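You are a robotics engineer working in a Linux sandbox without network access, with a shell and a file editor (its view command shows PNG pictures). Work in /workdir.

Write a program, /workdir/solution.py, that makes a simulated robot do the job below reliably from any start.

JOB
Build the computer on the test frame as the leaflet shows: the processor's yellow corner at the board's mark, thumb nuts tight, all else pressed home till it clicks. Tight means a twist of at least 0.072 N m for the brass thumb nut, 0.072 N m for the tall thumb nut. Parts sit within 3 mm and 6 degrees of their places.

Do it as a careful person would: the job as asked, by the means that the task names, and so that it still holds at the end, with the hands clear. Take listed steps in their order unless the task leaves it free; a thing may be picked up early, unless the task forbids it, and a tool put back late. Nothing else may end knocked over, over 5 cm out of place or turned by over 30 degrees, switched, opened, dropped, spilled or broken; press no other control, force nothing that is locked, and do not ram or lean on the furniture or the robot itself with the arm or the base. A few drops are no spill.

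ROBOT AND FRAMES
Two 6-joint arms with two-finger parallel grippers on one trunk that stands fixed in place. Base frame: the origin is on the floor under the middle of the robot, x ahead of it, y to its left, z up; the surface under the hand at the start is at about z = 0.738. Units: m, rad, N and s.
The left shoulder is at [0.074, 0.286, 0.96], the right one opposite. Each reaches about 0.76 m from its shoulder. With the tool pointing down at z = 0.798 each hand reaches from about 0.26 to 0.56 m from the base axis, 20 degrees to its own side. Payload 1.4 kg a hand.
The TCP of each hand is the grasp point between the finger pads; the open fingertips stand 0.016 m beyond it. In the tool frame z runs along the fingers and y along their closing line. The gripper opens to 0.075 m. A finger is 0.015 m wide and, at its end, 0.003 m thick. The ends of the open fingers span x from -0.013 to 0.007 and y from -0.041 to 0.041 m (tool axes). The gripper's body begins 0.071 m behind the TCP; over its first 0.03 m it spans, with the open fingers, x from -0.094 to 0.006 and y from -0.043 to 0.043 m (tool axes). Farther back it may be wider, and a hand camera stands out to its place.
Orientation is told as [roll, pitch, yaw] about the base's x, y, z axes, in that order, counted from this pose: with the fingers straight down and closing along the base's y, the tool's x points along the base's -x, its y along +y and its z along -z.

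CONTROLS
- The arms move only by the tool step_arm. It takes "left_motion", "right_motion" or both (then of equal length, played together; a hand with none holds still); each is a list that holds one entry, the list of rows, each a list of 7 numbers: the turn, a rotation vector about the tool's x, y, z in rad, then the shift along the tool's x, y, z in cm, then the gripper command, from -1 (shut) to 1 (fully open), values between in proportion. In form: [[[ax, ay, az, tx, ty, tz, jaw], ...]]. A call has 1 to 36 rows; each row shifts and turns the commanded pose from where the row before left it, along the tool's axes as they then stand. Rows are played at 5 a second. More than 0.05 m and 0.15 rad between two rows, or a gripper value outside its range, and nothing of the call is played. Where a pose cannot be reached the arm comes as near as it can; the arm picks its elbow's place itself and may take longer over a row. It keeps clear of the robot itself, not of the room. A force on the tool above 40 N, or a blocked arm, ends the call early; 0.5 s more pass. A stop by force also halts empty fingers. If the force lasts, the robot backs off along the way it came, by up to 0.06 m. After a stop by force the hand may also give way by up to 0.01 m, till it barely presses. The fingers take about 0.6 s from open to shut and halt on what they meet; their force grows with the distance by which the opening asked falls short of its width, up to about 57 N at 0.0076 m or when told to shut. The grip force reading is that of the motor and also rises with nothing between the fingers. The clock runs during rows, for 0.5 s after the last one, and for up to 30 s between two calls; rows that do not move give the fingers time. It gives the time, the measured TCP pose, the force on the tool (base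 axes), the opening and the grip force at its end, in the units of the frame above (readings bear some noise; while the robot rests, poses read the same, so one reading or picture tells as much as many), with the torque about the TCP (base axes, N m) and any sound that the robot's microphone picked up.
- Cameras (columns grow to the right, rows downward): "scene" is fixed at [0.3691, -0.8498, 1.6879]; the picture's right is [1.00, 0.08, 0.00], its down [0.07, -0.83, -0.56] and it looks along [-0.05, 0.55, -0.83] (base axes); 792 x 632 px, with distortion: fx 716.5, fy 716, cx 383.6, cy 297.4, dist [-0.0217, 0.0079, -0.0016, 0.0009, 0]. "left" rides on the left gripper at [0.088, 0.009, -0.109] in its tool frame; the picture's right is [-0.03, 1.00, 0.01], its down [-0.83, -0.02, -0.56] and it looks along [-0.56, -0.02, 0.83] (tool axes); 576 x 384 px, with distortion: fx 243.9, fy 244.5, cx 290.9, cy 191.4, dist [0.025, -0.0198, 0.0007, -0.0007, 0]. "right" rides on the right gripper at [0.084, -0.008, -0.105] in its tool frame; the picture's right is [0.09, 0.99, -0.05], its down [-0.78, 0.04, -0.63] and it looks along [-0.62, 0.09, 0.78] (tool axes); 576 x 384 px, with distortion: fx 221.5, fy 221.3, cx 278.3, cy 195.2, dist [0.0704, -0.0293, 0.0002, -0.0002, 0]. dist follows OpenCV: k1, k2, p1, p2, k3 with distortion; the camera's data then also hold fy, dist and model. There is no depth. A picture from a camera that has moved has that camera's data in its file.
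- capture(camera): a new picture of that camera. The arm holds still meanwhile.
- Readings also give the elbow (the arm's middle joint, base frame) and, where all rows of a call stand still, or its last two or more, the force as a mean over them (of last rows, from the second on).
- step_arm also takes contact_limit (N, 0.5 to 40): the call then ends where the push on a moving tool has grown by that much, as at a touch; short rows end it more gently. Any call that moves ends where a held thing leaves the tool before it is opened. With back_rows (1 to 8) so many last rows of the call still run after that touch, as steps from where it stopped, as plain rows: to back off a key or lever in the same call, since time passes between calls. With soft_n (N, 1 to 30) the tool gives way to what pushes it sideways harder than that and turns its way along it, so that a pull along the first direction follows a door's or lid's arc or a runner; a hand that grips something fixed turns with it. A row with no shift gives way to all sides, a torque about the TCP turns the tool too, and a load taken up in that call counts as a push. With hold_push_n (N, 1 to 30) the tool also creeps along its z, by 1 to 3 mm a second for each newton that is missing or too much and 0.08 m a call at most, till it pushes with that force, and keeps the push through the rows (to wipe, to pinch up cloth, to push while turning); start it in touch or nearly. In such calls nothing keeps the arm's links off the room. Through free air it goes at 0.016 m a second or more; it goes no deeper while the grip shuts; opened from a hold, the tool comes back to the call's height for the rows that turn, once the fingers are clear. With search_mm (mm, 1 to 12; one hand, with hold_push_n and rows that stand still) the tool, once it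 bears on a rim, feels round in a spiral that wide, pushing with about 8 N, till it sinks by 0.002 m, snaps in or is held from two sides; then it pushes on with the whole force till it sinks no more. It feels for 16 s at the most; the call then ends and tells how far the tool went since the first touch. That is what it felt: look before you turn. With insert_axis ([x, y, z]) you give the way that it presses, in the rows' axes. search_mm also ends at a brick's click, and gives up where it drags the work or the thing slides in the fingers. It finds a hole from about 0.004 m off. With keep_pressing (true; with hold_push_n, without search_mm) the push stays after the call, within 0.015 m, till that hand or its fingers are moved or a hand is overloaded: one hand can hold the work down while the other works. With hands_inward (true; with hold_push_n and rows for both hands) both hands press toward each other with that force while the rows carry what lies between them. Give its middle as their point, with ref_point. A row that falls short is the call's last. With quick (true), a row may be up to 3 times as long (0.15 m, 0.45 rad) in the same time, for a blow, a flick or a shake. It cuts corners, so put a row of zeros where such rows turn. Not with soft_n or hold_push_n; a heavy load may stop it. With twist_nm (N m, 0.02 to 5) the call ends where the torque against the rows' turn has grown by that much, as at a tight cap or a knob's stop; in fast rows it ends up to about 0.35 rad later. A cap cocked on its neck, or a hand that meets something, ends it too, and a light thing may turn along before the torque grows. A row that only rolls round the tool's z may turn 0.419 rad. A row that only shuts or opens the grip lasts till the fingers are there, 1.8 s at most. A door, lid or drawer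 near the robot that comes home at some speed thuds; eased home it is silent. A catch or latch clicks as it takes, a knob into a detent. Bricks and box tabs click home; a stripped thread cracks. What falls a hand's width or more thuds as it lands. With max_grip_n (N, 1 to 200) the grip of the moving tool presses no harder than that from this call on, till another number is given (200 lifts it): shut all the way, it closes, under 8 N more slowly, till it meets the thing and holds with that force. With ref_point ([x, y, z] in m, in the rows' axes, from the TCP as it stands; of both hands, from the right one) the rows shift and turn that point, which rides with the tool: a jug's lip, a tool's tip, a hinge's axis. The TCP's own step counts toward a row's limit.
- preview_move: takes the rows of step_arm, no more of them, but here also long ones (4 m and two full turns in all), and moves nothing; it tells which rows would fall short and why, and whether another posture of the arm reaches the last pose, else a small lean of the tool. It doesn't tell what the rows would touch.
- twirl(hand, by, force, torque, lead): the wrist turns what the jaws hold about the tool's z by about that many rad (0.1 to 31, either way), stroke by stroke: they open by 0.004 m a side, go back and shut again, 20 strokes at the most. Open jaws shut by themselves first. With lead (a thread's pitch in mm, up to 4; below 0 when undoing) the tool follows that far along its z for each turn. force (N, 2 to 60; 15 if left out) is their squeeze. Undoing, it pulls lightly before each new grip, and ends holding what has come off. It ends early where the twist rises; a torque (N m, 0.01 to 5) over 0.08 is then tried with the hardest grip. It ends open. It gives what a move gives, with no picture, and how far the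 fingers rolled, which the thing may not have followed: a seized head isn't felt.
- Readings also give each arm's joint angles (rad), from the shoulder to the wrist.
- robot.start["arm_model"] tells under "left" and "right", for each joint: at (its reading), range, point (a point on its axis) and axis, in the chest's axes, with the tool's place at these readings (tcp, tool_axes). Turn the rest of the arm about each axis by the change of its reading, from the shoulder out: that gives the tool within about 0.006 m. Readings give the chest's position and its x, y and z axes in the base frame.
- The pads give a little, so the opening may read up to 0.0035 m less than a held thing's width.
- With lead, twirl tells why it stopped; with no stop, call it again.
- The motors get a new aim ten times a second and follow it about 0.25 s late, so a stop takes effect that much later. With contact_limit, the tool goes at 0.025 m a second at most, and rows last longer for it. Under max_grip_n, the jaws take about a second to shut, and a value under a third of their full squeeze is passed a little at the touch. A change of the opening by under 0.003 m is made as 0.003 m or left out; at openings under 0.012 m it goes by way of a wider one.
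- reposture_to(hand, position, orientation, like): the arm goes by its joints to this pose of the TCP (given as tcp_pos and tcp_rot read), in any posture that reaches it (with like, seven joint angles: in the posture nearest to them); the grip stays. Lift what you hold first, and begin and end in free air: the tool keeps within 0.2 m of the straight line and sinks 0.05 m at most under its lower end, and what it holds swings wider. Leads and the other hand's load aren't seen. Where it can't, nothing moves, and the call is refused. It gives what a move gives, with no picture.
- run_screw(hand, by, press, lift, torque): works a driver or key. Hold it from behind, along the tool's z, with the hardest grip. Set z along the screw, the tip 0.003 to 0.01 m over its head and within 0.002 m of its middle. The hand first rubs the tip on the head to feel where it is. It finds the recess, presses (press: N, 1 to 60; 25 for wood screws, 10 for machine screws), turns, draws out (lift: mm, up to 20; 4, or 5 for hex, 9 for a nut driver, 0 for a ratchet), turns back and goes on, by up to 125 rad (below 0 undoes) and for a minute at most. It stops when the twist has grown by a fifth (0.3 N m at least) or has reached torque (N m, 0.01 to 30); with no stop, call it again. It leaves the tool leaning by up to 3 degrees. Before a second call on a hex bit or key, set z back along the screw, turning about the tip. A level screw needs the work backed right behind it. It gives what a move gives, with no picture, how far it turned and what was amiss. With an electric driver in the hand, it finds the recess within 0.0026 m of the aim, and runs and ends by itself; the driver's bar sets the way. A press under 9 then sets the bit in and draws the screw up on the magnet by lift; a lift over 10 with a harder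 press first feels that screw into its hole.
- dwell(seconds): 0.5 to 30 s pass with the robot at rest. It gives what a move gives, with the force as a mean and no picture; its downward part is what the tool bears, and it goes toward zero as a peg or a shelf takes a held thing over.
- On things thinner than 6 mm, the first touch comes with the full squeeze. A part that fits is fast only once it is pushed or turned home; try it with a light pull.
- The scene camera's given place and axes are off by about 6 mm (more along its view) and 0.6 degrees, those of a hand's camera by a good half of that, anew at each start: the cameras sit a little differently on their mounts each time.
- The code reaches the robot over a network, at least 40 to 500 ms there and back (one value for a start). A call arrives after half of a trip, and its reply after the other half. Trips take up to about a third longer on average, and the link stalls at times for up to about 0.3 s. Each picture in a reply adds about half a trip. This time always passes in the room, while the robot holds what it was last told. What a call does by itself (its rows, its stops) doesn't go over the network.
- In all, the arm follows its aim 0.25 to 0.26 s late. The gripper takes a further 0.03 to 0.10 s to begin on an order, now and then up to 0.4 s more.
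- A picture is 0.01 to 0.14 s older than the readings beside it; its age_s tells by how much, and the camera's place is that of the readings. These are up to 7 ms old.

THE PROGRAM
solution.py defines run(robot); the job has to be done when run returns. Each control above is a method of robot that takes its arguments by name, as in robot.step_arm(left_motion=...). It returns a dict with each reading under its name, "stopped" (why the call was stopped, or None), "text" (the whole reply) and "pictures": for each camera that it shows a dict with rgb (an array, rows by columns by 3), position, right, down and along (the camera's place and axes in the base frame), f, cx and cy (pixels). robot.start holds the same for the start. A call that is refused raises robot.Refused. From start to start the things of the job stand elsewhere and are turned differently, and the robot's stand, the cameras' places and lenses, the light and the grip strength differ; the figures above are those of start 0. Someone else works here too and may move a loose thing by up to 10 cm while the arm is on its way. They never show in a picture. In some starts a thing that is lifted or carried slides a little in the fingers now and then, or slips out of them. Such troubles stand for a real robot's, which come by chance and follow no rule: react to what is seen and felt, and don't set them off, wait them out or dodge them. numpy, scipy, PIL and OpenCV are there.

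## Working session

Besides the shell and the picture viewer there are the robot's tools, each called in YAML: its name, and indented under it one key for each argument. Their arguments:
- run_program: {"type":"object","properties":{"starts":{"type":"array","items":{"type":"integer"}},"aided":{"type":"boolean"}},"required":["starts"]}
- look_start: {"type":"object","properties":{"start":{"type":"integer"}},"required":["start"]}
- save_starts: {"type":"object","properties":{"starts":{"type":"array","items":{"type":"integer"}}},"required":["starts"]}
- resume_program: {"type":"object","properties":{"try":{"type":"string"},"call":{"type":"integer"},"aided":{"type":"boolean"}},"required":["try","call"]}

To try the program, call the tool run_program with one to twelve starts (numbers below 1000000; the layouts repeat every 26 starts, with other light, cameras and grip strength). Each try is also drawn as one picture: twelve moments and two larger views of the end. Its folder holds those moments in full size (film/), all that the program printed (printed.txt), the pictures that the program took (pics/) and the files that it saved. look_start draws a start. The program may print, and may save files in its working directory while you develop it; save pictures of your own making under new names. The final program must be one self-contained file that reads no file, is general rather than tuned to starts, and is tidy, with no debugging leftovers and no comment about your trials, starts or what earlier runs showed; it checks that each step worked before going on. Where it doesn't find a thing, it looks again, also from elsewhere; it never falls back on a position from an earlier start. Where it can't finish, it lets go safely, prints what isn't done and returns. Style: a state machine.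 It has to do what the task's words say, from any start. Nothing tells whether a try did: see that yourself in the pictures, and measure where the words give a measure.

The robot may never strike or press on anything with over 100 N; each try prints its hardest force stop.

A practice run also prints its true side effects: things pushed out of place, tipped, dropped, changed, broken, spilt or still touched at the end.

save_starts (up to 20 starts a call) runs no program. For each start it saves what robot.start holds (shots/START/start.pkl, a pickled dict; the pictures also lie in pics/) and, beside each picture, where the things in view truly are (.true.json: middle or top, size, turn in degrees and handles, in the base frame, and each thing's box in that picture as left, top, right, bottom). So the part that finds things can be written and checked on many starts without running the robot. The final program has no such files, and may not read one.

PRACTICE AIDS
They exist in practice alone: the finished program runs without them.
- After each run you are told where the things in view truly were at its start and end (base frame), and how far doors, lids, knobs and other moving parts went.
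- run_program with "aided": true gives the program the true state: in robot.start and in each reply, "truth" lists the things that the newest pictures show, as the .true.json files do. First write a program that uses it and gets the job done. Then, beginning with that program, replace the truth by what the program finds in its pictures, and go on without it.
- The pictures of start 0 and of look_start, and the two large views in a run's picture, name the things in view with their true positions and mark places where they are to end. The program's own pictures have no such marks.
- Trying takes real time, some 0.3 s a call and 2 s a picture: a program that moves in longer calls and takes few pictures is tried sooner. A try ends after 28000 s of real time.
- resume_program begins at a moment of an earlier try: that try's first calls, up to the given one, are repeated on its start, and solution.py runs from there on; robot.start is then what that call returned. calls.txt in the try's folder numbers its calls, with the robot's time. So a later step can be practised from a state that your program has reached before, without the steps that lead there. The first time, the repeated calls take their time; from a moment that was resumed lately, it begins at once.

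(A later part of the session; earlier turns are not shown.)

```bash
cd /workdir && cat src/h_world.py src/g_arm.py
```

```text
# ---------------------------------------------------------------------------------------------
# What is known of the things on the table, kept up to date from the hands' pictures
# ---------------------------------------------------------------------------------------------

class Thing:
    """A part whose pose is kept against its parent: the table, an arm or another thing. No parent: not found."""

    def __init__(self, world, kind):
        self.world, self.kind = world, kind
        self.parent, self.grasp, self.hint, self.home, self.seated = None, None, None, None, False
        self.pose = UnknownPose(world.belief, np.eye(4), 0.0)
        self.evidence, self.looks, self.failures = np.zeros(len(kind.lookalikes)), 0, collections.Counter()
        self.wobble = kind.wobble

    def support(self):
        if self.parent is None:
            raise Setback(f"the {self.kind.name} has been lost from sight")
        return self.parent

    def placed(self):
        return self.support().placed() @ self.pose.placed()

    @property
    def T(self):
        return self.support().T @ self.pose.T

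    @property
    def found(self):
        return self.parent.found if isinstance(self.parent, Thing) else self.parent is not None

    @property
    def shape(self):
        return self.kind.shape.scaled(self.world.size)

    @property
    def middle(self):
        return apply(self.T, self.shape.middle[None])[0]

    @property
    def lookalikes(self):
        return pose(self.kind.lookalikes[:, :3, :3], self.kind.lookalikes[:, :3, 3] * self.world.size)

    @property
    def certainty(self):
        """How strong the evidence is that the part lies this way round."""
        return -self.evidence[1:].max(initial=-np.inf)

    def chain(self):
        """The things that carry this one, the lowest first, and then this one."""
        return [*(self.parent.chain() if isinstance(self.parent, Thing) else ()), self]

    def riders(self):
        return [thing for thing in self.world.things if thing.parent is self]

    def attach(self, parent, placed=None, covariance=0.0, seated=False):
        self.pose.assign(parent.placed().inverse() @ (placed or self.placed()), covariance)
        self.parent, self.seated = parent, seated

    def lose(self):
        """Forget the pose, but for a hint of where to look."""
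        for rider in self.riders() if self.kind is TRAY else ():
            rider.lose()
        self.hint, self.parent = self.T if self.found else self.hint, None

    def last_place(self):
        """The place on the table under the hint."""
        return np.r_[apply(self.hint, self.shape.middle[None])[0, :2], self.world.level + 0.015]

    def relabel(self, turned):
        """Give the part other axes of its own, without moving it."""
        self.pose.assign(self.pose.placed() @ turned, 0.0)
        for rider in self.riders():
            rider.pose.assign(self.world.belief.certain(inverse(turned)) @ rider.pose.placed(), 0.0)

    def play(self, axes, degrees, millimetres):
        return play(self.T, axes, degrees, millimetres)

    def doubt(self, share):
        """Allow that the part has used some share of its freedom."""
        self.pose.loosen(share * self.freedom())
        self.looks = 0

    def freedom(self):
        """How the part may have moved unnoticed: sliding between the fingers, or on what it lies on."""
        if isinstance(self.parent, Arm):
            give = 0.4 if self.kind is MEMORY else 1.5
            return self.play(self.parent.T @ shift((0, 0, 0.01)), (give, 8, give), (3, 0.4, 3))
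        if self.seated:
            return self.play(shift(self.middle), 0.01, (0.15, 0.15, 0.01))
        tilt = 1.5 if isinstance(self.parent, Thing) else self.wobble
        return self.play(shift(self.middle), (tilt, tilt, 5), (4, 4, min(tilt, 1)))


def range_doubt(T, middle):
    """Covariance of what a camera tells poorly of a small, far thing at a pose: its distance and its slant."""
    ray = middle - inverse(T)[:3, 3]
    along, A = np.outer(unit(ray), unit(ray)), adjoint(shift(middle)) * (ray @ ray)
    return A @ np.block([[0.8 ** 2 * (np.eye(3) - along), 0 * along], [0 * along, 0.06 ** 2 * along]]) @ A.T


class World:
    def __init__(self, robot, kinds):
        self.belief = Belief()
        trunk = UnknownPose(self.belief, shift((0, 0, 0.9)), spread((0.7, 1, 0), 0))
        self.arms = [Arm(robot, hand, self.belief, trunk) for hand in SHOULDER]
        self.scale = Unknown(self.belief, [0.97], 0.04)
        self.table = UnknownPose(self.belief, shift((0, 0, 0.74)), spread(0, (0, 0, 8)))
        self.things = [Thing(self, kind) for kind in kinds]
        self.chart = None

    @property
    def size(self):
        return self.scale.value[0]

    @property
    def level(self):
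        return self.table.T[2, 3]

    def sized(self, place):
        """A shift given in mm at full size."""
        offset = np.array(place) * MM
        return Placed(shift(offset * self.size), np.outer(np.r_[0, 0, 0, offset], self.scale.J))

    def known(self, but=()):
        return [thing for thing in self.things if thing.found and thing not in but]

    def of_kind(self, *kinds):
        return [thing for thing in self.things if thing.kind in kinds]

    def held_by(self, arm):
        return next((thing for thing in self.things if thing.parent is arm), None)

    def other(self, arm):
        return self.arms[arm is self.arms[0]]

    def bodies(self, view, but=()):
        """Shapes and poses, in the camera's axes, of all that may show in a view."""
        eye = inverse(view.arm.T @ view.arm.mount.T)
        hands = [(shape, eye @ arm.T) for arm, shape in view.hands]
        return [*hands, (SHOULDER_BAR, eye), *[(thing.shape, eye @ thing.T) for thing in self.known(but)]]

    def look(self, arm):
        """A new picture, with the arms as they stand now."""
        view = View(arm.capture(), arm.tint, np.median(arm.woods, 0))
        arm.woods.append(view.wood)
        view.hands = [(copy.copy(one), Shape(finger_solids(one.opening) + palm_solids(one.opening))) for one in (arm, self.other(arm))]
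        view.arm = view.hands[0][0]
        return view

    def seen_from(self, view, placed):
        """A pose in the camera's axes. A kit that is larger than believed looks nearer."""
        seen = view.arm.camera().inverse() @ placed
        seen.J[3:] -= np.outer(seen.T[:3, 3] @ seen.T[:3, :3] / self.size, self.scale.J)
        return seen

    def reading(self, seen, fit):
        """A fit as a measurement for the filter."""
        damping = np.linalg.inv(self.belief.covariance(seen.J) + spread(2, 3)) * 0.1
        miss = to_twist(inverse(seen.T) @ fit.pose) + np.linalg.solve(fit.information + damping, fit.gradient)
        return seen.J, miss, fit.information / 4

    def learn(self, J, miss, information):
        self.belief.update(J, miss, information / max(1, self.belief.surprise(J, miss, information) / 14) ** 2)

    def see_fingers(self, view):
        """The fingers in a picture tell where the camera sits on the hand."""
        seen = view.arm.mount.placed().inverse()
        fit = Fit(view, Shape(finger_solids(view.arm.opening)), seen.T, self.belief.covariance(seen.J) + spread(0.3, 1),
                  [(Shape(palm_solids(view.arm.opening)), seen.T)], (12, 6, 3, 2))
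        self.last = fit, 0, 0  #DBG
        if fit.quality > 0.55:
            J, miss, information = self.reading(seen, fit)
            self.learn(J, miss, blunted(information, play(np.eye(4), shift((0, 0, 0.012)), 1.2, 0.4)))

    def tell_apart(self, view, thing, fit, doubt, others):
        """Add to the evidence on which way round a thing lies, and return the fit for the likeliest way."""
        fits = [fit] + [Fit(view, thing.shape, fit.pose @ turned, doubt, others, (5, 3, 2)) for turned in thing.lookalikes[1:]]
        thing.evidence += lookalike_evidence(view, thing.shape, [one.pose for one in fits], others)
        thing.evidence += [one.quality * min(fit.length, 150) for one in fits]
        best, ways = thing.evidence.argmax(), thing.lookalikes
        thing.relabel(ways[best])
        thing.evidence = thing.evidence[abs(ways[best] @ ways[:, None] - ways).sum((2, 3)).argmin(1)] - thing.evidence[best]
        return fits[best]

    def track(self, view, thing):
        """Refine a thing's pose. True: it is there; False: it is not; None: the view does not show its place."""
        held, freedom = isinstance(thing.parent, Arm), thing.freedom()
        seen, shape, others = self.seen_from(view, thing.placed()), thing.shape, self.bodies(view, [thing])
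        doubt = 2 * self.belief.covariance(seen.J) + spread(0.3, 0.5)
        fit = search(view, shape, seen.T, doubt, others)
        if fit.length < 15:
            return None
        if fit.quality < 0.55 or self.belief.surprise(*self.reading(seen, fit)) > 12:
            moved = search(view, shape, fit.pose, doubt + freedom, others)
            fit = moved if moved.quality > fit.quality + (0.1 if held else 0.02) else fit
        self.last = fit, self.belief.surprise(*self.reading(seen, fit)), self.reading(seen, fit)[1]  #DBG
        if fit.quality + (0.4 * max(colour_match(view, shape, fit.pose, others), 0) if thing.kind in NUTS else 0) < 0.4:
            return False
        if not held and thing.certainty < 400:
            fit = self.tell_apart(view, thing, fit, doubt + 0.1 * freedom, others)
        J, miss, information = self.reading(self.seen_from(view, thing.placed()), fit)
        if held and view.arm.hand != thing.parent.hand:
            information = blunted(information, range_doubt(fit.pose, shape.middle))
        for share in (0.03, 0.2, 1, 4):
            if fit.quality > 0.5 and self.belief.surprise(J, miss, information) > 14:
                thing.doubt(share)
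        thing.looks = thing.looks + 1 if held else 1
        self.learn(J, miss, information / thing.looks ** 2)
        return True


# ---------------------------------------------------------------------------------------------
# One arm: where it truly is, and how to move it against its friction
# ---------------------------------------------------------------------------------------------

FULL_OPENING = 0.075
ROW_SHIFT, ROW_TURN, ROWS_PER_CALL = 0.045, 0.135, 36
JOINT_SIGNS = {"left": np.array([-1, 1, 1, 1, 1, 1]), "right": np.array([1, 1, 1, 1, -1, -1])}
JOINT_ZEROS = np.array([0, 0, 1, 1, 1, 0]) * np.pi / 2
BIAS_LIMITS = np.array([4, 16, 18, 20, 15, 8]) * 1e-3
JOINT_LEAD, TOOL_LEAD = 0.45, 0.62  # rad by which a command may lead before the robot takes the arm for blocked
POSE_NOISE = (1.3, 0.16)  # of the tool's turn (rad) and place (m), for each radian of noise in the joint angles
GREY_PATCH = np.array([(6, y, z) for y in range(-30, 31, 2) for z in range(-85, -74, 2)]) * MM


class Setback(Exception):
    """A step did not work out and has to be tried again."""


def camera_pose(picture):
    u, _, v = np.linalg.svd(np.c_[picture["right"], picture["down"], picture["along"]])
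    return pose(u @ v, picture["position"])


class Arm:
    """q holds the angles that the motors read. All poses passed in or out are true ones."""

    UNFORESEEN = np.array([1.6, 0.7, 0.8, 1.1, 1.0, 0.8]) * 1e-3

    def __init__(self, robot, hand, belief, trunk):
        self.robot, self.hand, self.trunk = robot, hand, trunk
        self.base = UnknownPose(belief, inverse(trunk.T) @ shift(SHOULDER[hand]), spread((0.3, 0.3, 0.05), 2))
        self.mount = UnknownPose(belief, np.eye(4), spread(0.4, 4.0))
        self.offsets = Unknown(belief, np.zeros(6), [0.015, 0.015, 0.015, 0.035, 0.035, 0.035])
        self.sag = Unknown(belief, np.array([0, 0.8, 0.8, 5, 3, 0]) * 1e-3, np.array([0, 0.4, 0.5, 2, 3, 0]) * 1e-3)
        self.lash = Unknown(belief, np.array([2.8, 1.2, 0.1, 0.3, 0.8, 0.8]) * 1e-3, 0.5e-3)
        self.unforeseen = Unknown(belief, np.zeros(6), self.UNFORESEEN)
        self.side, self.bias, self.effort, self.band_gain = np.zeros(6), np.zeros(6), np.zeros(6), np.ones(6)
        self.q, self.heard, self.jaws, self.squeeze = None, "", FULL_OPENING, 200
        self.weight, self.load_middle, self.calls, self.synced, self.balked = 0.0, np.zeros(3), 0, 0, []
        self.take(robot.start)
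        self.command, self.stopped = self.read_pose(), False
        picture = self.capture()
        self.mount.T = inverse(self.command) @ camera_pose(picture)
        view = View(picture, 1, None)
        grey = view.rgb[view.cells(view.project(apply(inverse(self.mount.T), GREY_PATCH)))].mean(0)
        self.tint = (grey / grey.mean()) ** 0.9
        self.woods = [View(picture, self.tint, None).wood]

    def read_pose(self):
        axes = Rotation.from_euler("xyz", self.reply[self.hand + "_tcp_rot"]).as_matrix()
        return pose(axes, self.reply[self.hand + "_tcp_pos"]) @ DOWN

    def take(self, reply):
        """Note a reply. Its coarse joint angles are refined by its tool pose."""
        self.reply, self.opening = reply, reply[self.hand + "_opening"]
        self.heard += reply["text"]
        q = (np.delete(reply[self.hand + "_joint angles"], 2) - JOINT_ZEROS) * JOINT_SIGNS[self.hand]
        J, miss = jacobian(self.hand, q), to_twist(inverse(tool_pose(self.hand, q)) @ self.read_pose())
        q = q + J.T @ np.linalg.solve(J @ J.T + np.diag(np.repeat(POSE_NOISE, 3) ** 2), miss)
        if self.q is not None:
            moved = q - self.q
            self.side = np.clip(self.side + moved / 0.004, -1, 1)
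            self.fade(np.exp(-abs(moved) / np.array([0.02, 0.15, 0.15, 0.15, 0.15, 0.15]) - 0.05))
        self.q = q

    def fade(self, kept):
        """Keep only these shares of the errors that belong to one posture."""
        self.unforeseen.value *= kept
        self.unforeseen.derive(kept[:, None] * self.unforeseen.J)
        self.unforeseen.loosen(np.diag((1 - kept ** 2) * self.UNFORESEEN ** 2))

    def capture(self):
        reply = self.robot.capture(camera=self.hand)
        self.heard += reply["text"]
        return reply["pictures"][self.hand]

    def errors(self, q, side):
        """True angles less read ones."""
        load = gravity_torques(self.hand, q) - self.effort
        return self.offsets.value + self.sag.value * load - self.lash.value * side + self.unforeseen.value

    def footing(self):
        return self.trunk.placed() @ self.base.placed() @ shift(-SHOULDER[self.hand])

    def placed(self):
        true = self.q + self.errors(self.q, self.side)
        J = (self.offsets.J + (gravity_torques(self.hand, self.q) - self.effort)[:, None] * self.sag.J
             - self.side[:, None] * self.lash.J + self.unforeseen.J)
        return self.footing() @ Placed(tool_pose(self.hand, true), jacobian(self.hand, true) @ J)

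    @property
    def T(self):
        return self.pose_at(self.q + self.errors(self.q, self.side))

    def camera(self):
        return self.placed() @ self.mount.placed()

    def pose_at(self, angles):
        return self.footing().T @ tool_pose(self.hand, angles)

    def angles(self, T):
        return joints_for(self.hand, inverse(self.footing().T) @ T)[0]

    def room(self, T):
        """The room (rad) that is left to the arm's limits at pose(s) T."""
        q, room = joints_for(self.hand, inverse(self.footing().T) @ T)
        q = q - self.offsets.value
        return np.minimum(room, np.minimum(q - LOWEST, HIGHEST - q).min(-1))

    def nearest(self, T):
        """Pose(s) as close to T as the arm's limits allow."""
        return self.pose_at(np.clip(self.angles(T), LOWEST + self.offsets.value + 0.02, HIGHEST + self.offsets.value - 0.02))

    def unswung(self, T, point):
        """T tipped a little about a point, so that the first joint, which has much play, need not move."""
        def tipped(angle):
            return shift(point) @ from_twist(np.r_[angle * outward, 0, 0, 0]) @ shift(-point) @ T

        outward, swing = unit((point - SHOULDER[self.hand]) * (1, 1, 0)), self.angles(T)[0]
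        angle = 0.01 * (self.angles(self.T)[0] - swing) / (self.angles(tipped(0.01))[0] - swing)
        return tipped(angle) if abs(angle) < 0.025 else T

    def nodded(self, T, heights):
        """T raised by the second joint alone, which leaves the others at rest."""
        reach = norm((T[:3, 3] - SHOULDER[self.hand])[:2])
        return self.pose_at(self.angles(T) - np.outer(heights, np.eye(6)[1]) / reach)

    def band(self, q):
        """How far the command has to lead a joint to keep it sliding."""
        load = abs(gravity_torques(self.hand, q) - self.effort)
        return self.band_gain * (np.array([3.8, 2, 1, 6.5, 7, 6.5]) + np.array([0, 1.1, 1, 1, 1, 0]) * load) * 1e-3

    def efforts(self, T, force=0 * UP, lever=0 * UP):
        """Joint torques with which the tool at T bears its load, and pushes with a force at the end of a lever."""
        moment = np.cross(lever, force) + np.cross(T[:3, :3] @ self.load_middle, self.weight * UP)
        return jacobian(self.hand, self.angles(T)).T @ (np.array([moment, force + self.weight * UP]) @ T[:3, :3]).ravel()

    def strength(self, T, point):
        """How hard the tool at T can push down at a point."""
        lead, q = (self.efforts(T, -UP, point - T[:3, 3]) - self.efforts(T)) / STIFFNESS, self.angles(T) - self.offsets.value
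        room = np.clip(np.where(lead > 0, HIGHEST - q, q - LOWEST) - 0.02, 0, JOINT_LEAD)
        return min(*room / np.maximum(abs(lead), 1e-6), TOOL_LEAD / norm(jacobian(self.hand, q)[:3] @ lead))

    def lead(self):
        return joints_for(self.hand, self.command)[0] - self.q

    def send(self, commands, quick=False):
        """Play rows that take the commanded pose through these joint angles."""
        aims, last = [], joints_for(self.hand, self.command)[0]
        for q in np.clip(commands, LOWEST + 0.005, HIGHEST - 0.005):
            for count in itertools.count(1):
                poses = tool_pose(self.hand, np.linspace(last, q, count + 1))
                steps = to_twist(inverse(poses[:-1]) @ poses[1:])
                if norm(steps[:, :3]).max() < ROW_TURN * (3 if quick else 1) and norm(steps[:, 3:]).max() < ROW_SHIFT:
                    break
            aims += list(poses[1:])
            last = q
        for first in range(0, len(aims), ROWS_PER_CALL):
            rows = []
            for aim in aims[first:first + ROWS_PER_CALL]:
                step = to_twist(inverse(self.command) @ aim)
                step = np.r_[step[:3].round(3), step[3:].round(4)]
                self.command = self.command @ from_twist(step)
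                rows.append([*step[:3].tolist(), *(step[3:] * 100).tolist(), 2 * self.jaws / FULL_OPENING - 1])
            self.calls += 1
            self.take(self.robot.step_arm(**{self.hand + "_motion": [rows]}, max_grip_n=self.squeeze, quick=quick))
            if self.reply["stopped"] or "out of reach" in self.reply["text"]:
                why = self.reply["stopped"] or "out of reach"
                self.command, self.effort, self.stopped = tool_pose(self.hand, self.q), np.zeros(6), True
                raise Setback(f"the {self.hand} arm was stopped: {why}")

    @contextlib.contextmanager
    def venturing(self, T):
        """Remember a pose as one to avoid if the move to it fails."""
        self.balked.append(self.angles(T))
        yield
        self.balked.pop()

    def resync(self):
        """Make sure of the commanded pose after the robot has moved it by itself."""
        here = tool_pose(self.hand, self.q)
        self.take(self.robot.reposture_to(
            hand=self.hand, position=here[:3, 3].tolist(),
            orientation=Rotation.from_matrix((here @ DOWN)[:3, :3]).as_euler("xyz").tolist(),
            like=np.insert(self.q * JOINT_SIGNS[self.hand] + JOINT_ZEROS, 2, 0).tolist()))
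        self.command, self.stopped = here, False

    def course(self, poses, force=0 * UP):
        """Commands that lead the joints through poses; the angles to be read at the end; and how far each joint will
        have gone by then since it last turned back."""
        self.effort = self.efforts(self.T, force)
        last, side = self.q + self.errors(self.q, self.side), self.side
        strain = np.clip((self.lead() - self.bias - self.effort / STIFFNESS) / self.band(self.q), -1, 1)
        commands, travel = [], np.zeros(6)
        for T, true in zip(poses, self.angles(np.array(poses))):
            step, last, self.effort = true - last, true, self.efforts(T, force)
            travel = np.where(step * travel < 0, 0, travel) + step
            strain, side = (np.clip(state + step / 0.0015, -1, 1) for state in (strain, side))
            q = true - self.errors(true, side)
            strain[0] *= abs(travel[0]) > 0.0005
            commands.append(q + self.bias + self.band(q) * strain + self.effort / STIFFNESS)
        return commands, q, travel

    def follow(self, poses, free=True, quick=False):
        """Go through poses, one a row. In free air, learn from what is left of the way."""
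        commands, q, travel = self.course(poses)
        self.send(commands, quick)
        if free:
            miss = np.clip(q - self.q, -0.02, 0.02) * (abs(travel) > 0.003)
            self.bias = np.clip(self.bias + 0.3 * miss, -BIAS_LIMITS, BIAS_LIMITS)
            lagging = np.clip(miss * np.sign(travel) / self.band(q), -1, 1) * (abs(travel) > 0.01)
            self.band_gain = np.clip(self.band_gain + 0.05 * lagging, 0.5, 1.8)

    def line(self, T, step=0.015, free=True):
        self.follow(straight(self.T, T, step), free)

    def settle(self, T, aside, above, tries=6):
        """Correct until the tool rests at T, within so many millimetres."""
        for _ in range(tries):
            here = self.T
            miss = (here[:3, 3] - T[:3, 3]) / (aside, aside, above)
            if norm(miss) < MM and norm(to_twist(inverse(here) @ T)[:3]) < 0.012:
                return
            self.follow([T])

    def exert(self, T, force, point, before=()):
        """Push with a force at a point, about a pose that is reached through some others."""
        commands, true = self.course(before)[0] if len(before) else [], self.angles(T)
        self.effort = self.efforts(T, force, point - T[:3, 3])
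        yielding = np.clip(3 * np.linalg.solve(jacobian(self.hand, true), np.r_[0, 0, 0, unit(force) @ T[:3, :3]]), -1, 1)
        self.send([*commands, true - self.errors(true, self.side) + self.bias + self.band(true) * yielding + self.effort / STIFFNESS])

    def haul(self, T, force):
        """Go straight to T, pushing with a force all the way."""
        self.send(self.course(straight(self.T, T, 0.005), force)[0])

    def relax(self):
        """Take the strain out of the joints, so that a jolt does not move them."""
        self.effort = np.zeros(6)
        self.send([self.q + self.bias])

    def grip(self, opening, squeeze=200):
        self.jaws, self.squeeze = float(np.clip(opening, 0, FULL_OPENING)), squeeze
        self.weight *= not opening
        self.send([self.q + self.lead()])
```

```bash
cd /workdir && cat src/j_transfer.py
```

```text
# ---------------------------------------------------------------------------------------------
# Choosing hand and grasp, and where to set a part down when one grasp cannot do it all
# ---------------------------------------------------------------------------------------------

STAND_OFF, ARMS_LENGTH, LEG_COST = 0.035, 0.07, 2.5
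ORIENTATIONS = pose(Rotation.from_quat(np.random.default_rng(0).normal(size=(1500, 4))).as_matrix(), np.zeros((1500, 3)))
SLIDES = np.array([shift(distance * way[:3, 0]) @ turn(2, angle * DEG) for distance in (0, 0.018, 0.034, 0.06, 0.09, 0.12, 0.16)
                   for way in yaws(12 if distance else 1) for angle in (0, -10, 10, -20, 20, -35, 35, -50, 50)])


def backed_off(poses, distance=STAND_OFF):
    """Where a hand comes from to take hold, and goes to after letting go: back along the fingers, and up."""
    return shift(distance * unit(UP - poses[..., :3, 2])) @ poses


def gape(world, grasp, skew=0.0):
    """How far the jaws open to pass over a part that is skewed against them by some angle."""
    return min(round(grasp.width * world.size / np.cos(skew) + 0.022 * np.tan(skew) + 0.009, 3), FULL_OPENING)


class Leg:
    """What one hand does with a part. It takes the part turned some way round, with the hand off the grasp by a
    misfit. It brings the part to a station, to a meeting with the other hand's grasp, or some way round to its seat.
    With no grasp, it draws the part to a station from the pose `touch`."""

    def __init__(self, arm, grasp, turned=UPRIGHT, misfit=UPRIGHT):
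        self.arm, self.grasp, self.turned, self.misfit = arm, grasp, turned, misfit
        self.station = self.meeting = self.taker = self.way = self.touch = None


class Grips:
    """The cost of holding a part with each arm and grasp, for any poses of the part."""

    def __init__(self, world, thing, grasps=None):
        self.world, self.thing, self.grasps = world, thing, grasps or thing.kind.grasps
        self.tools = np.array([grasp.tool(world.size) for grasp in self.grasps])
        if isinstance(thing.parent, Arm):
            self.tools[self.grasps.index(thing.grasp)] = inverse(thing.pose.T)
        self.clutter = Clutter.around(world, but=[thing])
        self.clutter.level = np.clip(apply(thing.T, thing.shape.corners)[:, 2].min(), world.level - 0.003, world.level)
        own = np.array([[grasp.cost + thing.failures[arm.hand, grasp] for grasp in self.grasps] for arm in world.arms])
        self.own = self.by_clearance(self.tools[None], own[None], Clutter(-np.inf, [(np.eye(4), thing.shape.blocks)]))[0]

    def by_reach(self, hands):
        """Costs by pose, arm and grasp, of hand poses given by pose and grasp."""
        lean, slant = angle_from_up(-hands[..., :3, 2]), abs(hands[..., 2, 1])
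        costs = np.stack([np.where((lean < 1.2) & (slant < 0.65), lean ** 2 + 4 * slant, np.inf)] * 2, 1) + self.own
        for a, arm in enumerate(self.world.arms):
            for height in (0, 0.025):
                p, g = np.nonzero(np.isfinite(costs[:, a]))
                room = arm.room(raised(hands[p, g], height))
                costs[p, a, g] += np.where(room > 0.03, 5 * np.maximum(0.25 - room, 0), np.inf)
        return costs

    def by_clearance(self, hands, costs, clutter, skew=0.0):
        """These costs, raised where the hand comes close to clutter."""
        costs, openings = costs.copy(), np.array([gape(self.world, grasp, skew) for grasp in self.grasps])
        for (a, arm), opening in itertools.product(enumerate(self.world.arms), np.unique(openings)):
            balls = hand_balls(arm, opening)
            balls[:, 3] += 0.03 * np.maximum(-balls[:, 2], 0)
            pairs = np.argwhere(np.isfinite(costs[:, a]) & (openings == opening))
            for p, g in (batch.T for batch in np.array_split(pairs, len(pairs) // 1000 + 1)):
                gap = clutter.gap(hands[p, g], balls, 0.002)
                if clutter is self.clutter:
                    gap = np.minimum(gap, clutter.gap(backed_off(hands[p, g], 0.02), balls, 0.002))
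                costs[p, a, g] += np.where(gap > -0.001, 400 * (0.002 - gap), np.inf)
        return costs

    def by_sight(self, hands, costs):
        """These costs, raised where something stands between a hand's camera and its fingertips."""
        costs = costs.copy()
        for a, arm in enumerate(self.world.arms):
            line = np.c_[np.linspace(arm.mount.T[:3, 3], END * MM * UP, 20)[2:-2], np.zeros(16)]
            p, g = np.nonzero(np.isfinite(costs[:, a]))
            costs[p, a, g] += np.minimum(250 * (0.005 - self.clutter.gap(hands[p, g], line, 0.005)), 1.5) * (1 + (self.thing.kind in NUTS))
        return costs

    def at(self, T):
        """Costs by arm and grasp of holding the part in a pose, and the ways round that cost least."""
        hands = (T @ self.thing.kind.turns)[:, None] @ self.tools
        costs = self.by_sight(hands, self.by_clearance(hands, self.by_reach(hands), self.clutter))
        return costs.min(0), self.thing.kind.turns[costs.argmin(0)]

    def taking(self):
        """Like at(), for the part as it lies, with the misfits that the closing jaws put right."""
        hands = (self.thing.T @ self.thing.kind.turns)[:, None] @ self.tools
        bites = shift(np.array([grasp.bite for grasp in self.grasps]))
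        pivots, wide = shift((hands @ bites)[..., :3, 3]), np.array([grasp.width > 0.025 for grasp in self.grasps])
        best, turned, misfits = np.full(self.own.shape, np.inf), *np.zeros((2, *self.own.shape, 4, 4))
        if isinstance(self.thing.parent, Arm):
            best[self.world.arms.index(self.thing.parent), self.grasps.index(self.thing.grasp)] = 0
            return best, turned + UPRIGHT, misfits + UPRIGHT
        for skew, side in itertools.product(np.arange(0, 36 if self.thing.parent is self.world.table else 1, 7) * DEG, (1, -1)):
            skewed = pivots @ turn(2, side * skew) @ inverse(pivots) @ hands
            costs = self.by_reach(skewed) + 12 * skew + np.where(wide & (skew > 0.3), np.inf, 0)
            costs = self.by_clearance(skewed, np.where(costs < best, costs, np.inf), self.clutter, skew)
            better, way = costs.min(0) < best, costs.argmin(0)
            best[better], turned[better] = costs.min(0)[better], self.thing.kind.turns[way][better]
            misfits[better] = (inverse(hands) @ skewed)[way, np.arange(len(wide))][better]
        return best, turned, misfits


def free_spots(world, thing, shunned=()):
    """Places on the table with room for a part, spread out: the roomiest, then tighter ones that both arms reach.

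    shunned: circles to keep out of."""
    spots = np.array(list(itertools.product(np.arange(0.2, 0.66, 0.02), np.arange(-0.6, 0.61, 0.02), [world.level + 0.01])))
    clutter, chart = Clutter.around(world, but=[thing]), world.chart
    clutter.level = -np.inf
    room = np.minimum(clutter.gap(shift(spots), np.zeros((1, 4)), 0.2), chart.to_edge[chart.cells(spots)])
    for middle, radius in shunned:
        room = np.minimum(room, norm(spots[:, :2] - middle[:2]) - radius)
    stretch = np.max([norm(spots[:, :2] - place[:2]) for place in SHOULDER.values()], 0)
    roomy = np.minimum(room - thing.shape.radius, 0.06) - 0.02 * norm(spots[:, :2] - (0.36, 0))
    shared = np.minimum(room - 0.6 * thing.shape.radius, 0.03) - 0.1 * np.maximum(stretch - 0.52, 0) - (stretch > 0.63)
    chosen = []
    for merits, most in ((roomy, 16), (shared, 22)):
        for spot in spots[np.argsort(-merits)[:(merits > 0.012).sum()]]:
            if len(chosen) < most and all(norm(spot - other) > 0.03 + 0.15 * norm(spot[:2] - (0.36, 0)) for other in chosen):
                chosen.append(spot)
    return np.array(chosen).reshape(-1, 3)


def stations(world, thing, shunned=()):
    """Poses in which a part may be set down on the table."""
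    shape, poses, beside = thing.shape, [], Clutter(-np.inf, Clutter.around(world, but=[thing]).groups, world.chart)
    for spot, rest in itertools.product(free_spots(world, thing, shunned), thing.kind.rests[list(thing.kind.stable)]):
        height = world.level - ((shape.corners - shape.middle) @ rest[2, :3]).min()
        ways = yaws(12)[:max(12 // len(thing.kind.turns), 1) if rest[2, 2] > 0.9 else 12]
        lying = shift((*spot[:2], height)) @ ways @ rest @ shift(-shape.middle)
        poses += list(lying[beside.gap(lying, part_balls(shape)) > 0.009])
    return [T for T in poses if thing.parent is not world.table or astray(thing.T, T @ thing.kind.turns).min() > 0.3]


@functools.cache
def passing_costs(world, kind):
    """Costs, by the left hand's grasp and the right hand's, of passing a part from one to the other."""
    tools = np.array([grasp.tool(world.size) for grasp in kind.grasps])
    openings = np.array([gape(world, grasp) for grasp in kind.grasps])
    facing = tools[:, :3, 2] @ tools[:, :3, 2].T
    gaps = np.zeros_like(facing)
    for left, right in itertools.product(np.unique(openings), repeat=2):
        blocks, balls = np.vstack([Shape(finger_solids(left)).blocks, HAND_BLOCKS[1:]]), hand_balls(world.arms[1], right)
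        balls[:, 3] += 0.15 * np.maximum(-balls[:, 2], 0)
        for g in np.flatnonzero(openings == left):
            others = (openings == right) & (facing[g] < 0.6)
            gaps[g, others] = Clutter(-np.inf, [(tools[g], blocks)]).gap(tools[others], balls, 0.012)
    return np.where(gaps > 0.003, LEG_COST + 150 * (0.012 - gaps) + (facing + 0.2) ** 2, np.inf)


def meeting(world, thing, tools):
    """A pose in the air, over the table if may be, in which the left and the right hand can hold a part from these poses."""
    def clear(arm, hand, other_hand):
        way, balls = hand @ shift([(0, 0, 0), (0, 0, -ARMS_LENGTH)]), hand_balls(arm, 0.03)
        other_arm = Clutter(-np.inf, [forearm(world.other(arm), other_hand)])
        return clutter.gap(way, balls).min() > 0.025 and other_arm.gap(way, balls, 0.07).min() > 0.06

    places = [(x, y, world.level + z) for x in (0.3, 0.37, 0.44) for y in (-0.1, 0, 0.1) for z in (0.15, 0.2)]
    poses = (shift(places)[:, None] @ ORIENTATIONS @ shift(-thing.shape.middle)).reshape(-1, 4, 4)
    over_table, clutter = world.chart.to_edge[world.chart.cells(np.array(places))], Clutter.around(world, but=[thing])
    costs = np.repeat(15 * np.maximum(0.06 - over_table, 0), len(ORIENTATIONS))
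    for arm, tool in zip(world.arms, tools):
        hands = poses @ tool
        room = np.minimum(arm.room(hands), arm.room(hands @ shift((0, 0, -ARMS_LENGTH))))
        costs += np.where(room > 0.15, 4 * np.maximum(0.5 - room, 0), np.inf) + (1 + (hands @ arm.mount.T)[:, 2, 2]) ** 2
    for k in np.argsort(costs)[:min(np.isfinite(costs).sum(), 40)]:
        left, right = poses[k] @ tools
        if clear(world.arms[0], left, right) and clear(world.arms[1], right, left):
            return poses[k], costs[k]
    return None, np.inf


class Route:
    """The cheapest way to bring a part to a pose. Where circles are shunned, it first goes to a station outside them.

    A hold is an arm with a grasp, numbered arm by arm. The hold changes at stations on the table or from hand to
    hand; each such change is checked in full only once it is part of the cheapest way."""

    def __init__(self, world, thing, goal, shunned=()):
        self.world, self.thing, self.shunned, self.grips = world, thing, shunned, Grips(world, thing)
        self.taking, self.turned, self.misfits = self.grips.taking()
        self.ending, self.ways = self.grips.at(goal)
        steepness = np.array([max(abs(grasp.lean) - 0.7, 0) for grasp in self.grips.grasps])
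        self.count, self.ending = len(steepness), 1.5 * self.ending + 20 * thing.kind.clicks * steepness ** 2
        self.ending += 35 * (thing.kind is MEMORY) * steepness
        if isinstance(thing.parent, Arm) and thing.failures[thing.parent.hand, thing.grasp] >= 2:
            self.ending[self.taking == 0] += 4 * LEG_COST
        roundabout = shunned or not (self.taking + self.ending).min() < self.taking.min() + self.ending.min() + LEG_COST
        self.places = stations(world, thing, shunned) if roundabout else []
        turns = thing.kind.turns[::len(thing.kind.turns) // 12 or 1]
        self.holding = np.array([self.grips.by_reach((T @ turns)[:, None] @ self.grips.tools).min(0).ravel() for T in self.places]
                                + [np.full(2 * self.count, np.inf)])
        self.passing = np.full((2 * self.count, 2 * self.count), np.inf)
        if roundabout and thing.kind not in NUTS:
            costs = passing_costs(world, thing.kind) + (self.grips.own[0][:, None] + self.grips.own[1]) / 4
            costs += 3 * LEG_COST * (not thing.kind.handed)
            self.passing[:self.count, self.count:], self.passing[self.count:, :self.count] = costs, costs.T
            self.passing[np.tile([grasp.bite[2] > TIP * MM for grasp in self.grips.grasps], 2)] += 3 * LEG_COST
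        self.station_ways, self.meetings = {}, {}

    def cheapest(self):
        """The holds of the cheapest way, each with the station at which it ends, if at any."""
        onward, choices = self.ending.ravel(), []
        for legs_before in (3, 2, 1, 0):
            leaving = self.holding + onward
            options = self.holding + leaving.min(1)[:, None] + LEG_COST
            if legs_before or not self.shunned:
                options = np.vstack([options, self.passing + onward[:, None], self.ending.ravel()])
            onward = options.min(0)
            choices.insert(0, (options.argmin(0), leaving.argmin(1)))
        hold, way = (self.taking.ravel() + onward).argmin(), []
        self.cost = self.taking.ravel()[hold] + onward[hold]
        for chosen, leavers in choices if np.isfinite(self.cost) else ():
            station = chosen[hold] if chosen[hold] < len(self.holding) else None
            way.append((hold, station))
            hold = chosen[hold] - len(self.holding) if station is None else leavers[station]
            if hold == 2 * self.count:
                return way
        return way + [(hold, None)] if way else []

    def checked(self, way):
        """Whether all changes of hold on a way have been checked. If not, the first that was not is checked now."""
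        for (hold, station), (after, _) in zip(way, way[1:] + [(None, None)]):
            if station is not None and station not in self.station_ways:
                costs, ways = self.grips.at(self.places[station])
                self.holding[station], self.station_ways[station] = costs.ravel(), ways.reshape(-1, 4, 4)
                return False
            if station is None and after is not None and (hold, after) not in self.meetings:
                T, cost = meeting(self.world, self.thing, self.grips.tools[np.sort((hold, after)) % self.count])
                self.meetings[hold, after] = self.meetings[after, hold] = T
                self.passing[[hold, after], [after, hold]] += max(cost - 1.5, 0) / 2
                return False
        return True

    def first_leg(self):
        way = self.cheapest()
        while not self.checked(way):
            way = self.cheapest()
        if not way:
            return None
        (hold, station), grasps = way[0], self.grips.grasps
        a, g = divmod(hold, self.count)
        self.thing.note = '%.1f ' % self.cost + ''.join('LR'[k // self.count] + '%.0f' % (grasps[k % self.count].lean / DEG) + str((grasps[k % self.count].point * 1e3).round().astype(int).tolist()).replace(' ', '') + ('=' if s is None else '_') for k, s in way) + ('~%.0f' % (norm(to_twist(self.misfits[a, g])[:3]) / DEG)).replace('~0', '')  #DBG
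        leg = Leg(self.world.arms[a], grasps[g], self.turned[a, g], self.misfits[a, g])
        if station is not None:
            leg.station = self.places[station] @ self.station_ways[station][hold]
        elif len(way) > 1:
            leg.meeting, leg.taker = self.meetings[hold, way[1][0]], grasps[way[1][0] % self.count]
        else:
            leg.way = self.ways[a, g]
        return leg


def astray(home, T):
    """How far pose(s) of a thing are from where it first stood, as a share of what may remain at the end."""
    moved = to_twist(inverse(home) @ T)
    return np.maximum(norm(moved[..., :3]) / (30 * DEG), norm(moved[..., 3:]) / 0.05)


def clear_slides(world, thing, poses):
    """Whether a thing, with all that it carries, can slide to each of some poses; and the clutter that stays behind."""
    load = [one for one in world.known() if thing in one.chain()]
    clutter, chart = Clutter.around(world, but=load), world.chart
    widest = max(load, key=lambda one: one.shape.radius)
    points = apply(inverse(thing.T) @ widest.T, part_balls(widest.shape)[:, :3])
    balls, beside = np.c_[points, np.zeros(len(points))], Clutter(-np.inf, clutter.groups, chart)
    least = min(0.012, beside.gap(thing.T, balls) - 0.001)
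    inside = chart.to_edge[chart.cells(poses[:, :3, 3])] >= min(widest.shape.radius, chart.to_edge[chart.cells(thing.T[:3, 3])])
    return np.array([ok and beside.gap(straight(thing.T, T, 0.02), balls).min() > least for ok, T in zip(inside, poses)]), clutter


def sliding(world, thing, riders=(), leeway=0.75):
    """The leg that slides a thing to where parts that ride on it, each given with its pose, are best within reach.
    None if it stands well enough."""
    home = thing.T if thing.home is None else min(thing.home @ thing.lookalikes, key=lambda T: -np.trace(inverse(T) @ thing.T))
    poses = np.array([thing.T, *home @ SLIDES])
    far = astray(home, poses)
    costs = np.where(far < leeway, far + 1.5 * (far > 0.75), np.inf)
    for rider, T in riders:
        grips, some = Grips(world, rider), np.isfinite(costs)
        hands = (T @ rider.kind.turns[::len(rider.kind.turns) // 12 or 1])[:, None] @ grips.tools
        cramped = grips.by_clearance(hands, np.zeros((len(hands), *grips.own.shape)), grips.clutter)
        reach = grips.by_reach(((poses[some] @ inverse(thing.T))[:, None, None] @ hands).reshape(-1, *hands.shape[1:]))
        costs[some] += 2 * (reach.reshape(some.sum(), -1) + np.minimum(cramped.ravel(), 6)).min(1)
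        costs += 40 * np.maximum(remoteness(poses @ inverse(thing.T) @ T) - 0.54, 0) * (rider.kind in NUTS)
    order = np.argsort(costs)[:min((costs < costs[0] - 1).sum(), 250)]
    if not len(order):
        return None
    grips, (clear, clutter) = Grips(world, thing), clear_slides(world, thing, poses[order])
    taking, hands = grips.at(thing.T)[0], poses[order, None] @ grips.tools
    totals = grips.by_clearance(hands, grips.by_reach(hands) + taking + np.where(clear, 2 * costs[order], np.inf)[:, None, None], clutter)
    if not np.isfinite(totals.min()):
        return None
    k, a, g = np.unravel_index(totals.argmin(), totals.shape)
    leg = Leg(world.arms[a], grips.grasps[g])
    leg.station = poses[order[k]]
    trace('slide', 'LR'[a], grips.grasps[g].lean / DEG, grips.grasps[g].width * 1e3, to_twist(inverse(thing.T) @ leg.station)[2:5] * (57, 1e3, 1e3), costs[0], costs[order[k]], taking[a, g])  #DBG
    return leg


def dragging(world, thing):
    """The leg in which shut fingertips, set behind a part or a ledge of it, draw it nearer. None if there is none."""
    arm = min(world.arms, key=lambda arm: norm(thing.middle - SHOULDER[arm.hand]))
    back, grips, balls = inward(arm, shift(thing.middle)), Grips(world, thing), hand_balls(arm, 0)
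    leans = turn(1, -np.array([40, 50, 56]) * DEG)[:, None] @ turn(2, np.array([-90, 90]) * DEG)
    tips = (turn(2, np.arctan2(-back[1], -back[0])) @ leans @ DOWN @ shift(-END * MM * UP)).reshape(-1, 4, 4)
    behind, heights = np.arange(-0.01, min(thing.shape.radius, 0.04) + 0.025, 0.003), world.level + np.arange(0.001, 0.04, 0.0015)
    part, best, best_merit = Clutter(world.level, [(thing.T, thing.shape.blocks)]), None, -np.inf
    for way in turn(2, np.arange(-75, 76, 15) * DEG)[:, :3, :3] @ back:
        moves = shift(np.outer((0.025, 0.05, 0.075), way))
        clear = clear_slides(world, thing, moves @ thing.T)[0]
        if not clear.any():
            continue
        move = moves[clear][-1]
        gain = 40 * move[:3, 3] @ back - 0.3 * min(grips.at(move @ thing.T)[0].min(), 7)
        for tip in tips:
            hands = shift((thing.middle * (1, 1, 0) - np.outer(behind, way))[:, None] + np.outer(heights, UP)) @ tip
            hands = hands[np.arange(len(behind)), (part.gap(hands, balls, 0.001) > 0).argmax(1)]
            ledges = np.maximum.accumulate(hands[:, 2, 3]) - hands[:, 2, 3]
            passage = shift(np.outer((0, 0.5, 1), move[:3, 3]))[:, None] @ raised(hands, 0.002)
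            usable = (arm.room(passage).min(0) > 0.02) & (grips.clutter.gap(passage, balls).min(0) > 0.002)
            merits = np.where(usable, gain + 500 * np.minimum(ledges, 0.008) - 20 * behind + tip[2, 2] ** 2, -np.inf)
            if merits.max() > best_merit:
                best, best_merit = Leg(arm, None), merits.max()
                best.station, best.touch = move @ thing.T, hands[merits.argmax()]
                best.note = move[:2, 3] * 1e3, behind[merits.argmax()] * 1e3, ledges[merits.argmax()] * 1e3, angle_from_up(-tip[:3, 2]) / DEG, arm.room(best.touch) * 1e3  #DBG
    trace('drag', *best.note if best else ())  #DBG
    return best
```

```bash
cd /workdir && cat dev/pic.py dev/run.py dev/stub_full.py; cat tools/sub.py tools/mk.sh; cat dev/core.py
```

```text
import sys; sys.path[:0]=['/workdir/dev','/workdir/tools']
import json,glob
import run as R
from run import *
def rundir(r): return sorted(glob.glob(f'/workdir/runs/*{r}' if '_' in str(r) else f'/workdir/runs/*_start{r}'))[-1]
def pic(r,call):
    d=rundir(r); caps=[int(l.split()[0]) for l in open(d+'/calls.txt') if 'capture' in l]; k=caps.index(call)+1
    fs=sorted((f for f in glob.glob(f'{d}/pics/*.png') if '/000_' not in f),key=lambda f:int(os.path.basename(f).split('_')[0])); f=fs[k-1-(len(caps)-len(fs))]
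    p=json.load(open(f[:-4]+'.json')); p['rgb']=cv2.imread(f)[:,:,::-1]; p['hand']=f[:-4].split('_')[-1]; return p
def ck(r,n): return restore(f'{rundir(r)}/ck{n}.pkl')[0]
def opening(r,call,hand):
    o=None
    for l in open(rundir(r)+'/moves.txt'):
        w=l.split()
        if int(w[0])<call and w[1]==hand[0]: o=float(w[w.index('op')+1])*MM
    return o
"""runs the state machine with logs, overlays and checkpoints"""
import sys; sys.path[:0]=['/workdir/dev','/workdir/tools']
from h import *
import glob,json
class Proxy:
    def __init__(s,r,n=0): s.r=r; s.n=n; s.start=r.start; s.Refused=r.Refused; s.clock=r.start['clock']; s.truth=[]; s.peak=0
    def __getattr__(s,k):
        def f(**kw):
            s.n+=1; rep=getattr(s.r,k)(**kw); s.clock=rep.get('clock',s.clock)
            if k=='capture': s.truth=rep.get('truth',[]); print(s.n,json.dumps([[t['name'],t['centre'],t.get('yaw'),t.get('tilt')] for t in s.truth]),file=open('truth.txt','a'))
            else:
                x=[l[:200] for l in rep['text'].split('\n') if l and not l.startswith(('left_','right_','clock','chest','left joints','right joints','stops so far'))]
                if x: print('   !!',s.n,x)
            return rep
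        return f
def trace(*a): print('  ',*[x.round(1) if isinstance(x,np.ndarray) else '%.1f'%x if isinstance(x,float) else x for x in a],flush=True)
core.trace=trace; P=None
real_look,real_track=World.look,World.track
def look(w,arm):
    v=real_look(w,arm); v.n=P.n; return v
def track(w,v,t,*a,**k):
    r=real_track(w,v,t,*a,**k)
    v.log=getattr(v,'log',[])+[f'{t.kind.name[:5]}'+(' -' if r is None else f'{"" if r else " NO"} q{w.last[0].quality*100:.0f} s{w.last[1]:.0f}')]; w.view=v; return r
real_inspect=core.inspect
def logged(w,arm,things):
    v=w.view; print(f'     #{v.n}',arm.hand[0],'; '.join(v.log),flush=True)
    cv2.imwrite(f'o{v.n:03d}.jpg',draw(w,v,[t for t in things if t.found]))
def inspect(w,arm,*things):
    r=real_inspect(w,arm,*things); logged(w,arm,things); return r
core.logged=logged
World.look,World.track,core.inspect=look,track,inspect
real_take=Arm.take
def take_(a,rep):
    real_take(a,rep)
    if hasattr(a,'command') and P: c=joints_for(a.hand,a.command)[0]; i=lambda v:' '.join('%d'%x for x in (v*1e3).round()); print(P.n,a.hand[0],'q',i(a.q),'| lag',i(c-a.q),'| bias',i(a.bias),'| op %.1f F'%(a.opening*1e3),*rep[a.hand+'_force'],file=open('moves.txt','a'))
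Arm.take=take_
class Pk(pickle.Pickler):
    def persistent_id(s,o):
        if isinstance(o,Kind): return ('k',o.name)
        if isinstance(o,Grasp): return next(('g',k.name,(k.grasps+k.presses).index(o)) for k in KIT if o in k.grasps+k.presses)
        if isinstance(o,Proxy): return ('r',)
        if isinstance(o,(View,Fit)): return ('n',)
class Un(pickle.Unpickler):
    def find_class(s,m,n): return Setback if n=='Refused' else super().find_class(m,n)
    def persistent_load(s,p):
        if p[0]=='r': return P
        if p[0]=='n': return None
        k=next(k for k in KIT if k.name==p[1]); return k if p[0]=='k' else (k.grasps+k.presses)[p[2]]
DEFAULTS=dict(wobble=.5,calls=0,synced=-99,balked=[],seated=False,hint=None,stopped=False,home=None,wound=0,weight=0.,load_middle=np.zeros(3))
def restore(path):
    b,s=Un(open(path,'rb')).load()
    for a in b.world.arms:
        if hasattr(a,'wood'): a.woods=[a.wood]*10
    for t in b.world.things: t.evidence=np.r_[t.evidence,np.full(len(t.kind.lookalikes)-len(t.evidence),t.evidence.min())]
    return b,s
def drive(robot,hook=None,verbose=True):
    global P
    P=Proxy(robot); t0=time.time()
    if type(robot).__name__=='Mock' and hasattr(robot,'ck_'):
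        b,state=restore(robot.ck_); robot.w=b.world
        for a in b.world.arms: robot.T[a.hand]=a.command
        for o in b.world.things+b.world.arms+b.seats+[b]:
            for k,v in DEFAULTS.items(): o.__dict__.setdefault(k,v)
    elif robot.start['clock']>1:
        c=robot.start['clock']; q=robot.start['left_joint angles']+robot.start['right_joint angles']; best=None
        for f in glob.glob('/workdir/runs/*/ck.txt'):
            for l in open(f):
                n,ck,*qq=map(float,l.split()); d=abs(np.array(qq)-q).max()*100+abs(ck-c)*.02
                if best is None or d<best[0]: best=d,f.replace('ck.txt',f'ck{int(n)}.pkl'),int(n)
        print('resume',best); b,state=restore(best[1]); P.n=best[2]
        for o in b.world.things+b.world.arms+b.seats+[b]:
            for k,v in DEFAULTS.items(): o.__dict__.setdefault(k,v)
    else: b,state=Builder(P),State.SURVEY
    b.mishaps=(Setback,P.Refused)
    try:
        while state is not State.DONE:
            for a in b.world.arms: a.reply={k:v for k,v in a.reply.items() if k!='pictures'}
            if not os.path.exists(f'ck{P.n}.pkl') and (robot.start['clock']<=1 or P.n>best[2]):
                Pk(open(f'ck{P.n}.pkl','wb')).dump((b,state))
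                print(P.n,P.clock,*np.concatenate([np.insert(a.q*JOINT_SIGNS[a.hand]+JOINT_ZEROS,2,0) for a in b.world.arms]).round(4),file=open('ck.txt','a'))
            if hook: state=hook(b,state) or state
            if state is State.DONE: break
            print(f'@{P.n} t{P.clock:.0f} real{time.time()-t0:.0f} {state.name}',b.thing.kind.name if b.thing and state is not State.CHOOSE else '',getattr(b.thing,'note','') if state is State.TAKE else '',flush=True)
            was=state; state=b.step(state)
            if was in (State.FIND,State.SEARCH) and b.thing.parent: print('   found',(b.thing.middle*1e3).round(),'up',b.thing.T[2,:3].round(1),'w%.2f c%.0f'%(b.thing.weight,b.thing.certainty))
            if was is State.SURVEY: print('   scale %.3f'%b.world.size,'missing',[t.kind.name for t in b.world.things if not t.parent])
    except Exception: traceback.print_exc(file=sys.stdout)
    print(f'END @{P.n} t{P.clock:.0f} real{time.time()-t0:.0f}','\n'*2500)
def layout_of(robot):
    from truth import truth
    c=lambda T:np.array([t['centre'][:2] for t in T if t['name']=='test frame']).ravel()
    return min(range(26),key=lambda n:abs(c(truth(n))-c(robot.start['truth'])).sum())
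def plan_hook(only=None,stop=(),loose=(),limit=9):
    """only: numbers of the seats to do; loose: seats whose nuts are not tightened"""
    def hook(b,state):
        if state is State.SURVEY and only is not None:
            for k,s in enumerate(b.seats[:max(only)]): s.done|=k not in only
        if only is not None and b.seats[max(only)].done and max(only)<15: return State.DONE
        if state is State.TIGHTEN and b.seats.index(b.seat) in loose: b.seat.tight=True; b.seat.wound=12; return State.CHECK
        if state in stop or b.seat.setbacks>=limit and state is not State.RECOVER: return State.DONE
    return hook
def drop_hook(only,drops,seed,limit=7,loose=(1,2,3,4,8,9)):
    """drops the parts of these seats once, somewhere on their way"""
    base=plan_hook(only,loose=loose,limit=99); rng=np.random.default_rng(seed); done=set()
    def hook(b,state):
        k=b.seats.index(b.seat); w=b.world
        if b.seat.setbacks>=limit and state is not State.RECOVER and not b.seat.done:
            print('GIVE UP',b.seat.kind.name); b.seat.done=True; b.seat.setbacks=0; b.seat.part=b.thing
            for s in b.seats:
                if s.base.kind is b.seat.kind or s.base.kind is FAN and b.seat.kind is SINK: s.done=True
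            try:
                if isinstance(b.thing.parent,Arm): discard(w,b.thing)
            except Setback: pass
            return State.CHOOSE
        if state is State.INSERT and k in drops and k not in done and hasattr(P.r,'dwell'):
            done.add(k); t=b.thing; a=t.parent; f=rng.uniform(.2,1.1); h=rng.uniform(.09,.16)
            goal=b.seat.T@b.leg.way@inverse(t.pose.T); T=a.pose_at(a.angles(a.T)*(1-min(f,1))+a.angles(goal)*min(f,1))
            T=lifted(a,T,w.level+h); T2=T@turn(1,rng.uniform(-.5,.5))@turn(0,rng.uniform(-.4,.4)); T=T2 if a.room(T2)>.05 else T
            try:
                go(w,a,T); op=a.opening; print('DROP',t.kind.name,(t.middle*1e3).round(),flush=True); a.grip(min(op+.012,.075)); a.grip(0); w.look(a)
            except Setback as e: print('drop:',e)
            b.seat.setbacks+=1; t.failures[a.hand,b.leg.grasp]+=1
            return State.RECOVER
        return base(b,state)
    return hook
import sys; sys.path[:0]=['/workdir/dev']
from run import *
def hook(b,state):
    if b.seat.setbacks>=9 and state is not State.RECOVER: return State.DONE
def run(robot): drive(robot,hook)
def sub(f,a,b,n=1):
    f=f if '/' in f else __import__('glob').glob(f'/workdir/src/{f}_*.py')[0]
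    s=open(f).read(); assert a in s,(f,a); open(f,'w').write(s.replace(a,b,n))
#!/bin/bash
python /workdir/dev/mock.py $1 t 2>&1 | grep "slide \|drag \|Trace\|Error\|:\|END\|stroke . [4-9][0-9]" | cut -c1-110 | tr -s ' ' | uniq -c | tr -s ' ' | sed 's/^ 1 //' | head -14 | tr '\n' '|' | sed "s/^/$1: /"; echo; rm -rf /tmp/mock$1
import glob as _g
for _f in sorted(_g.glob('/workdir/src/[a-z]_*.py')):
    exec(compile(open(_f).read(),_f,'exec'))
np.set_printoptions(precision=4,suppress=True,linewidth=170)
```

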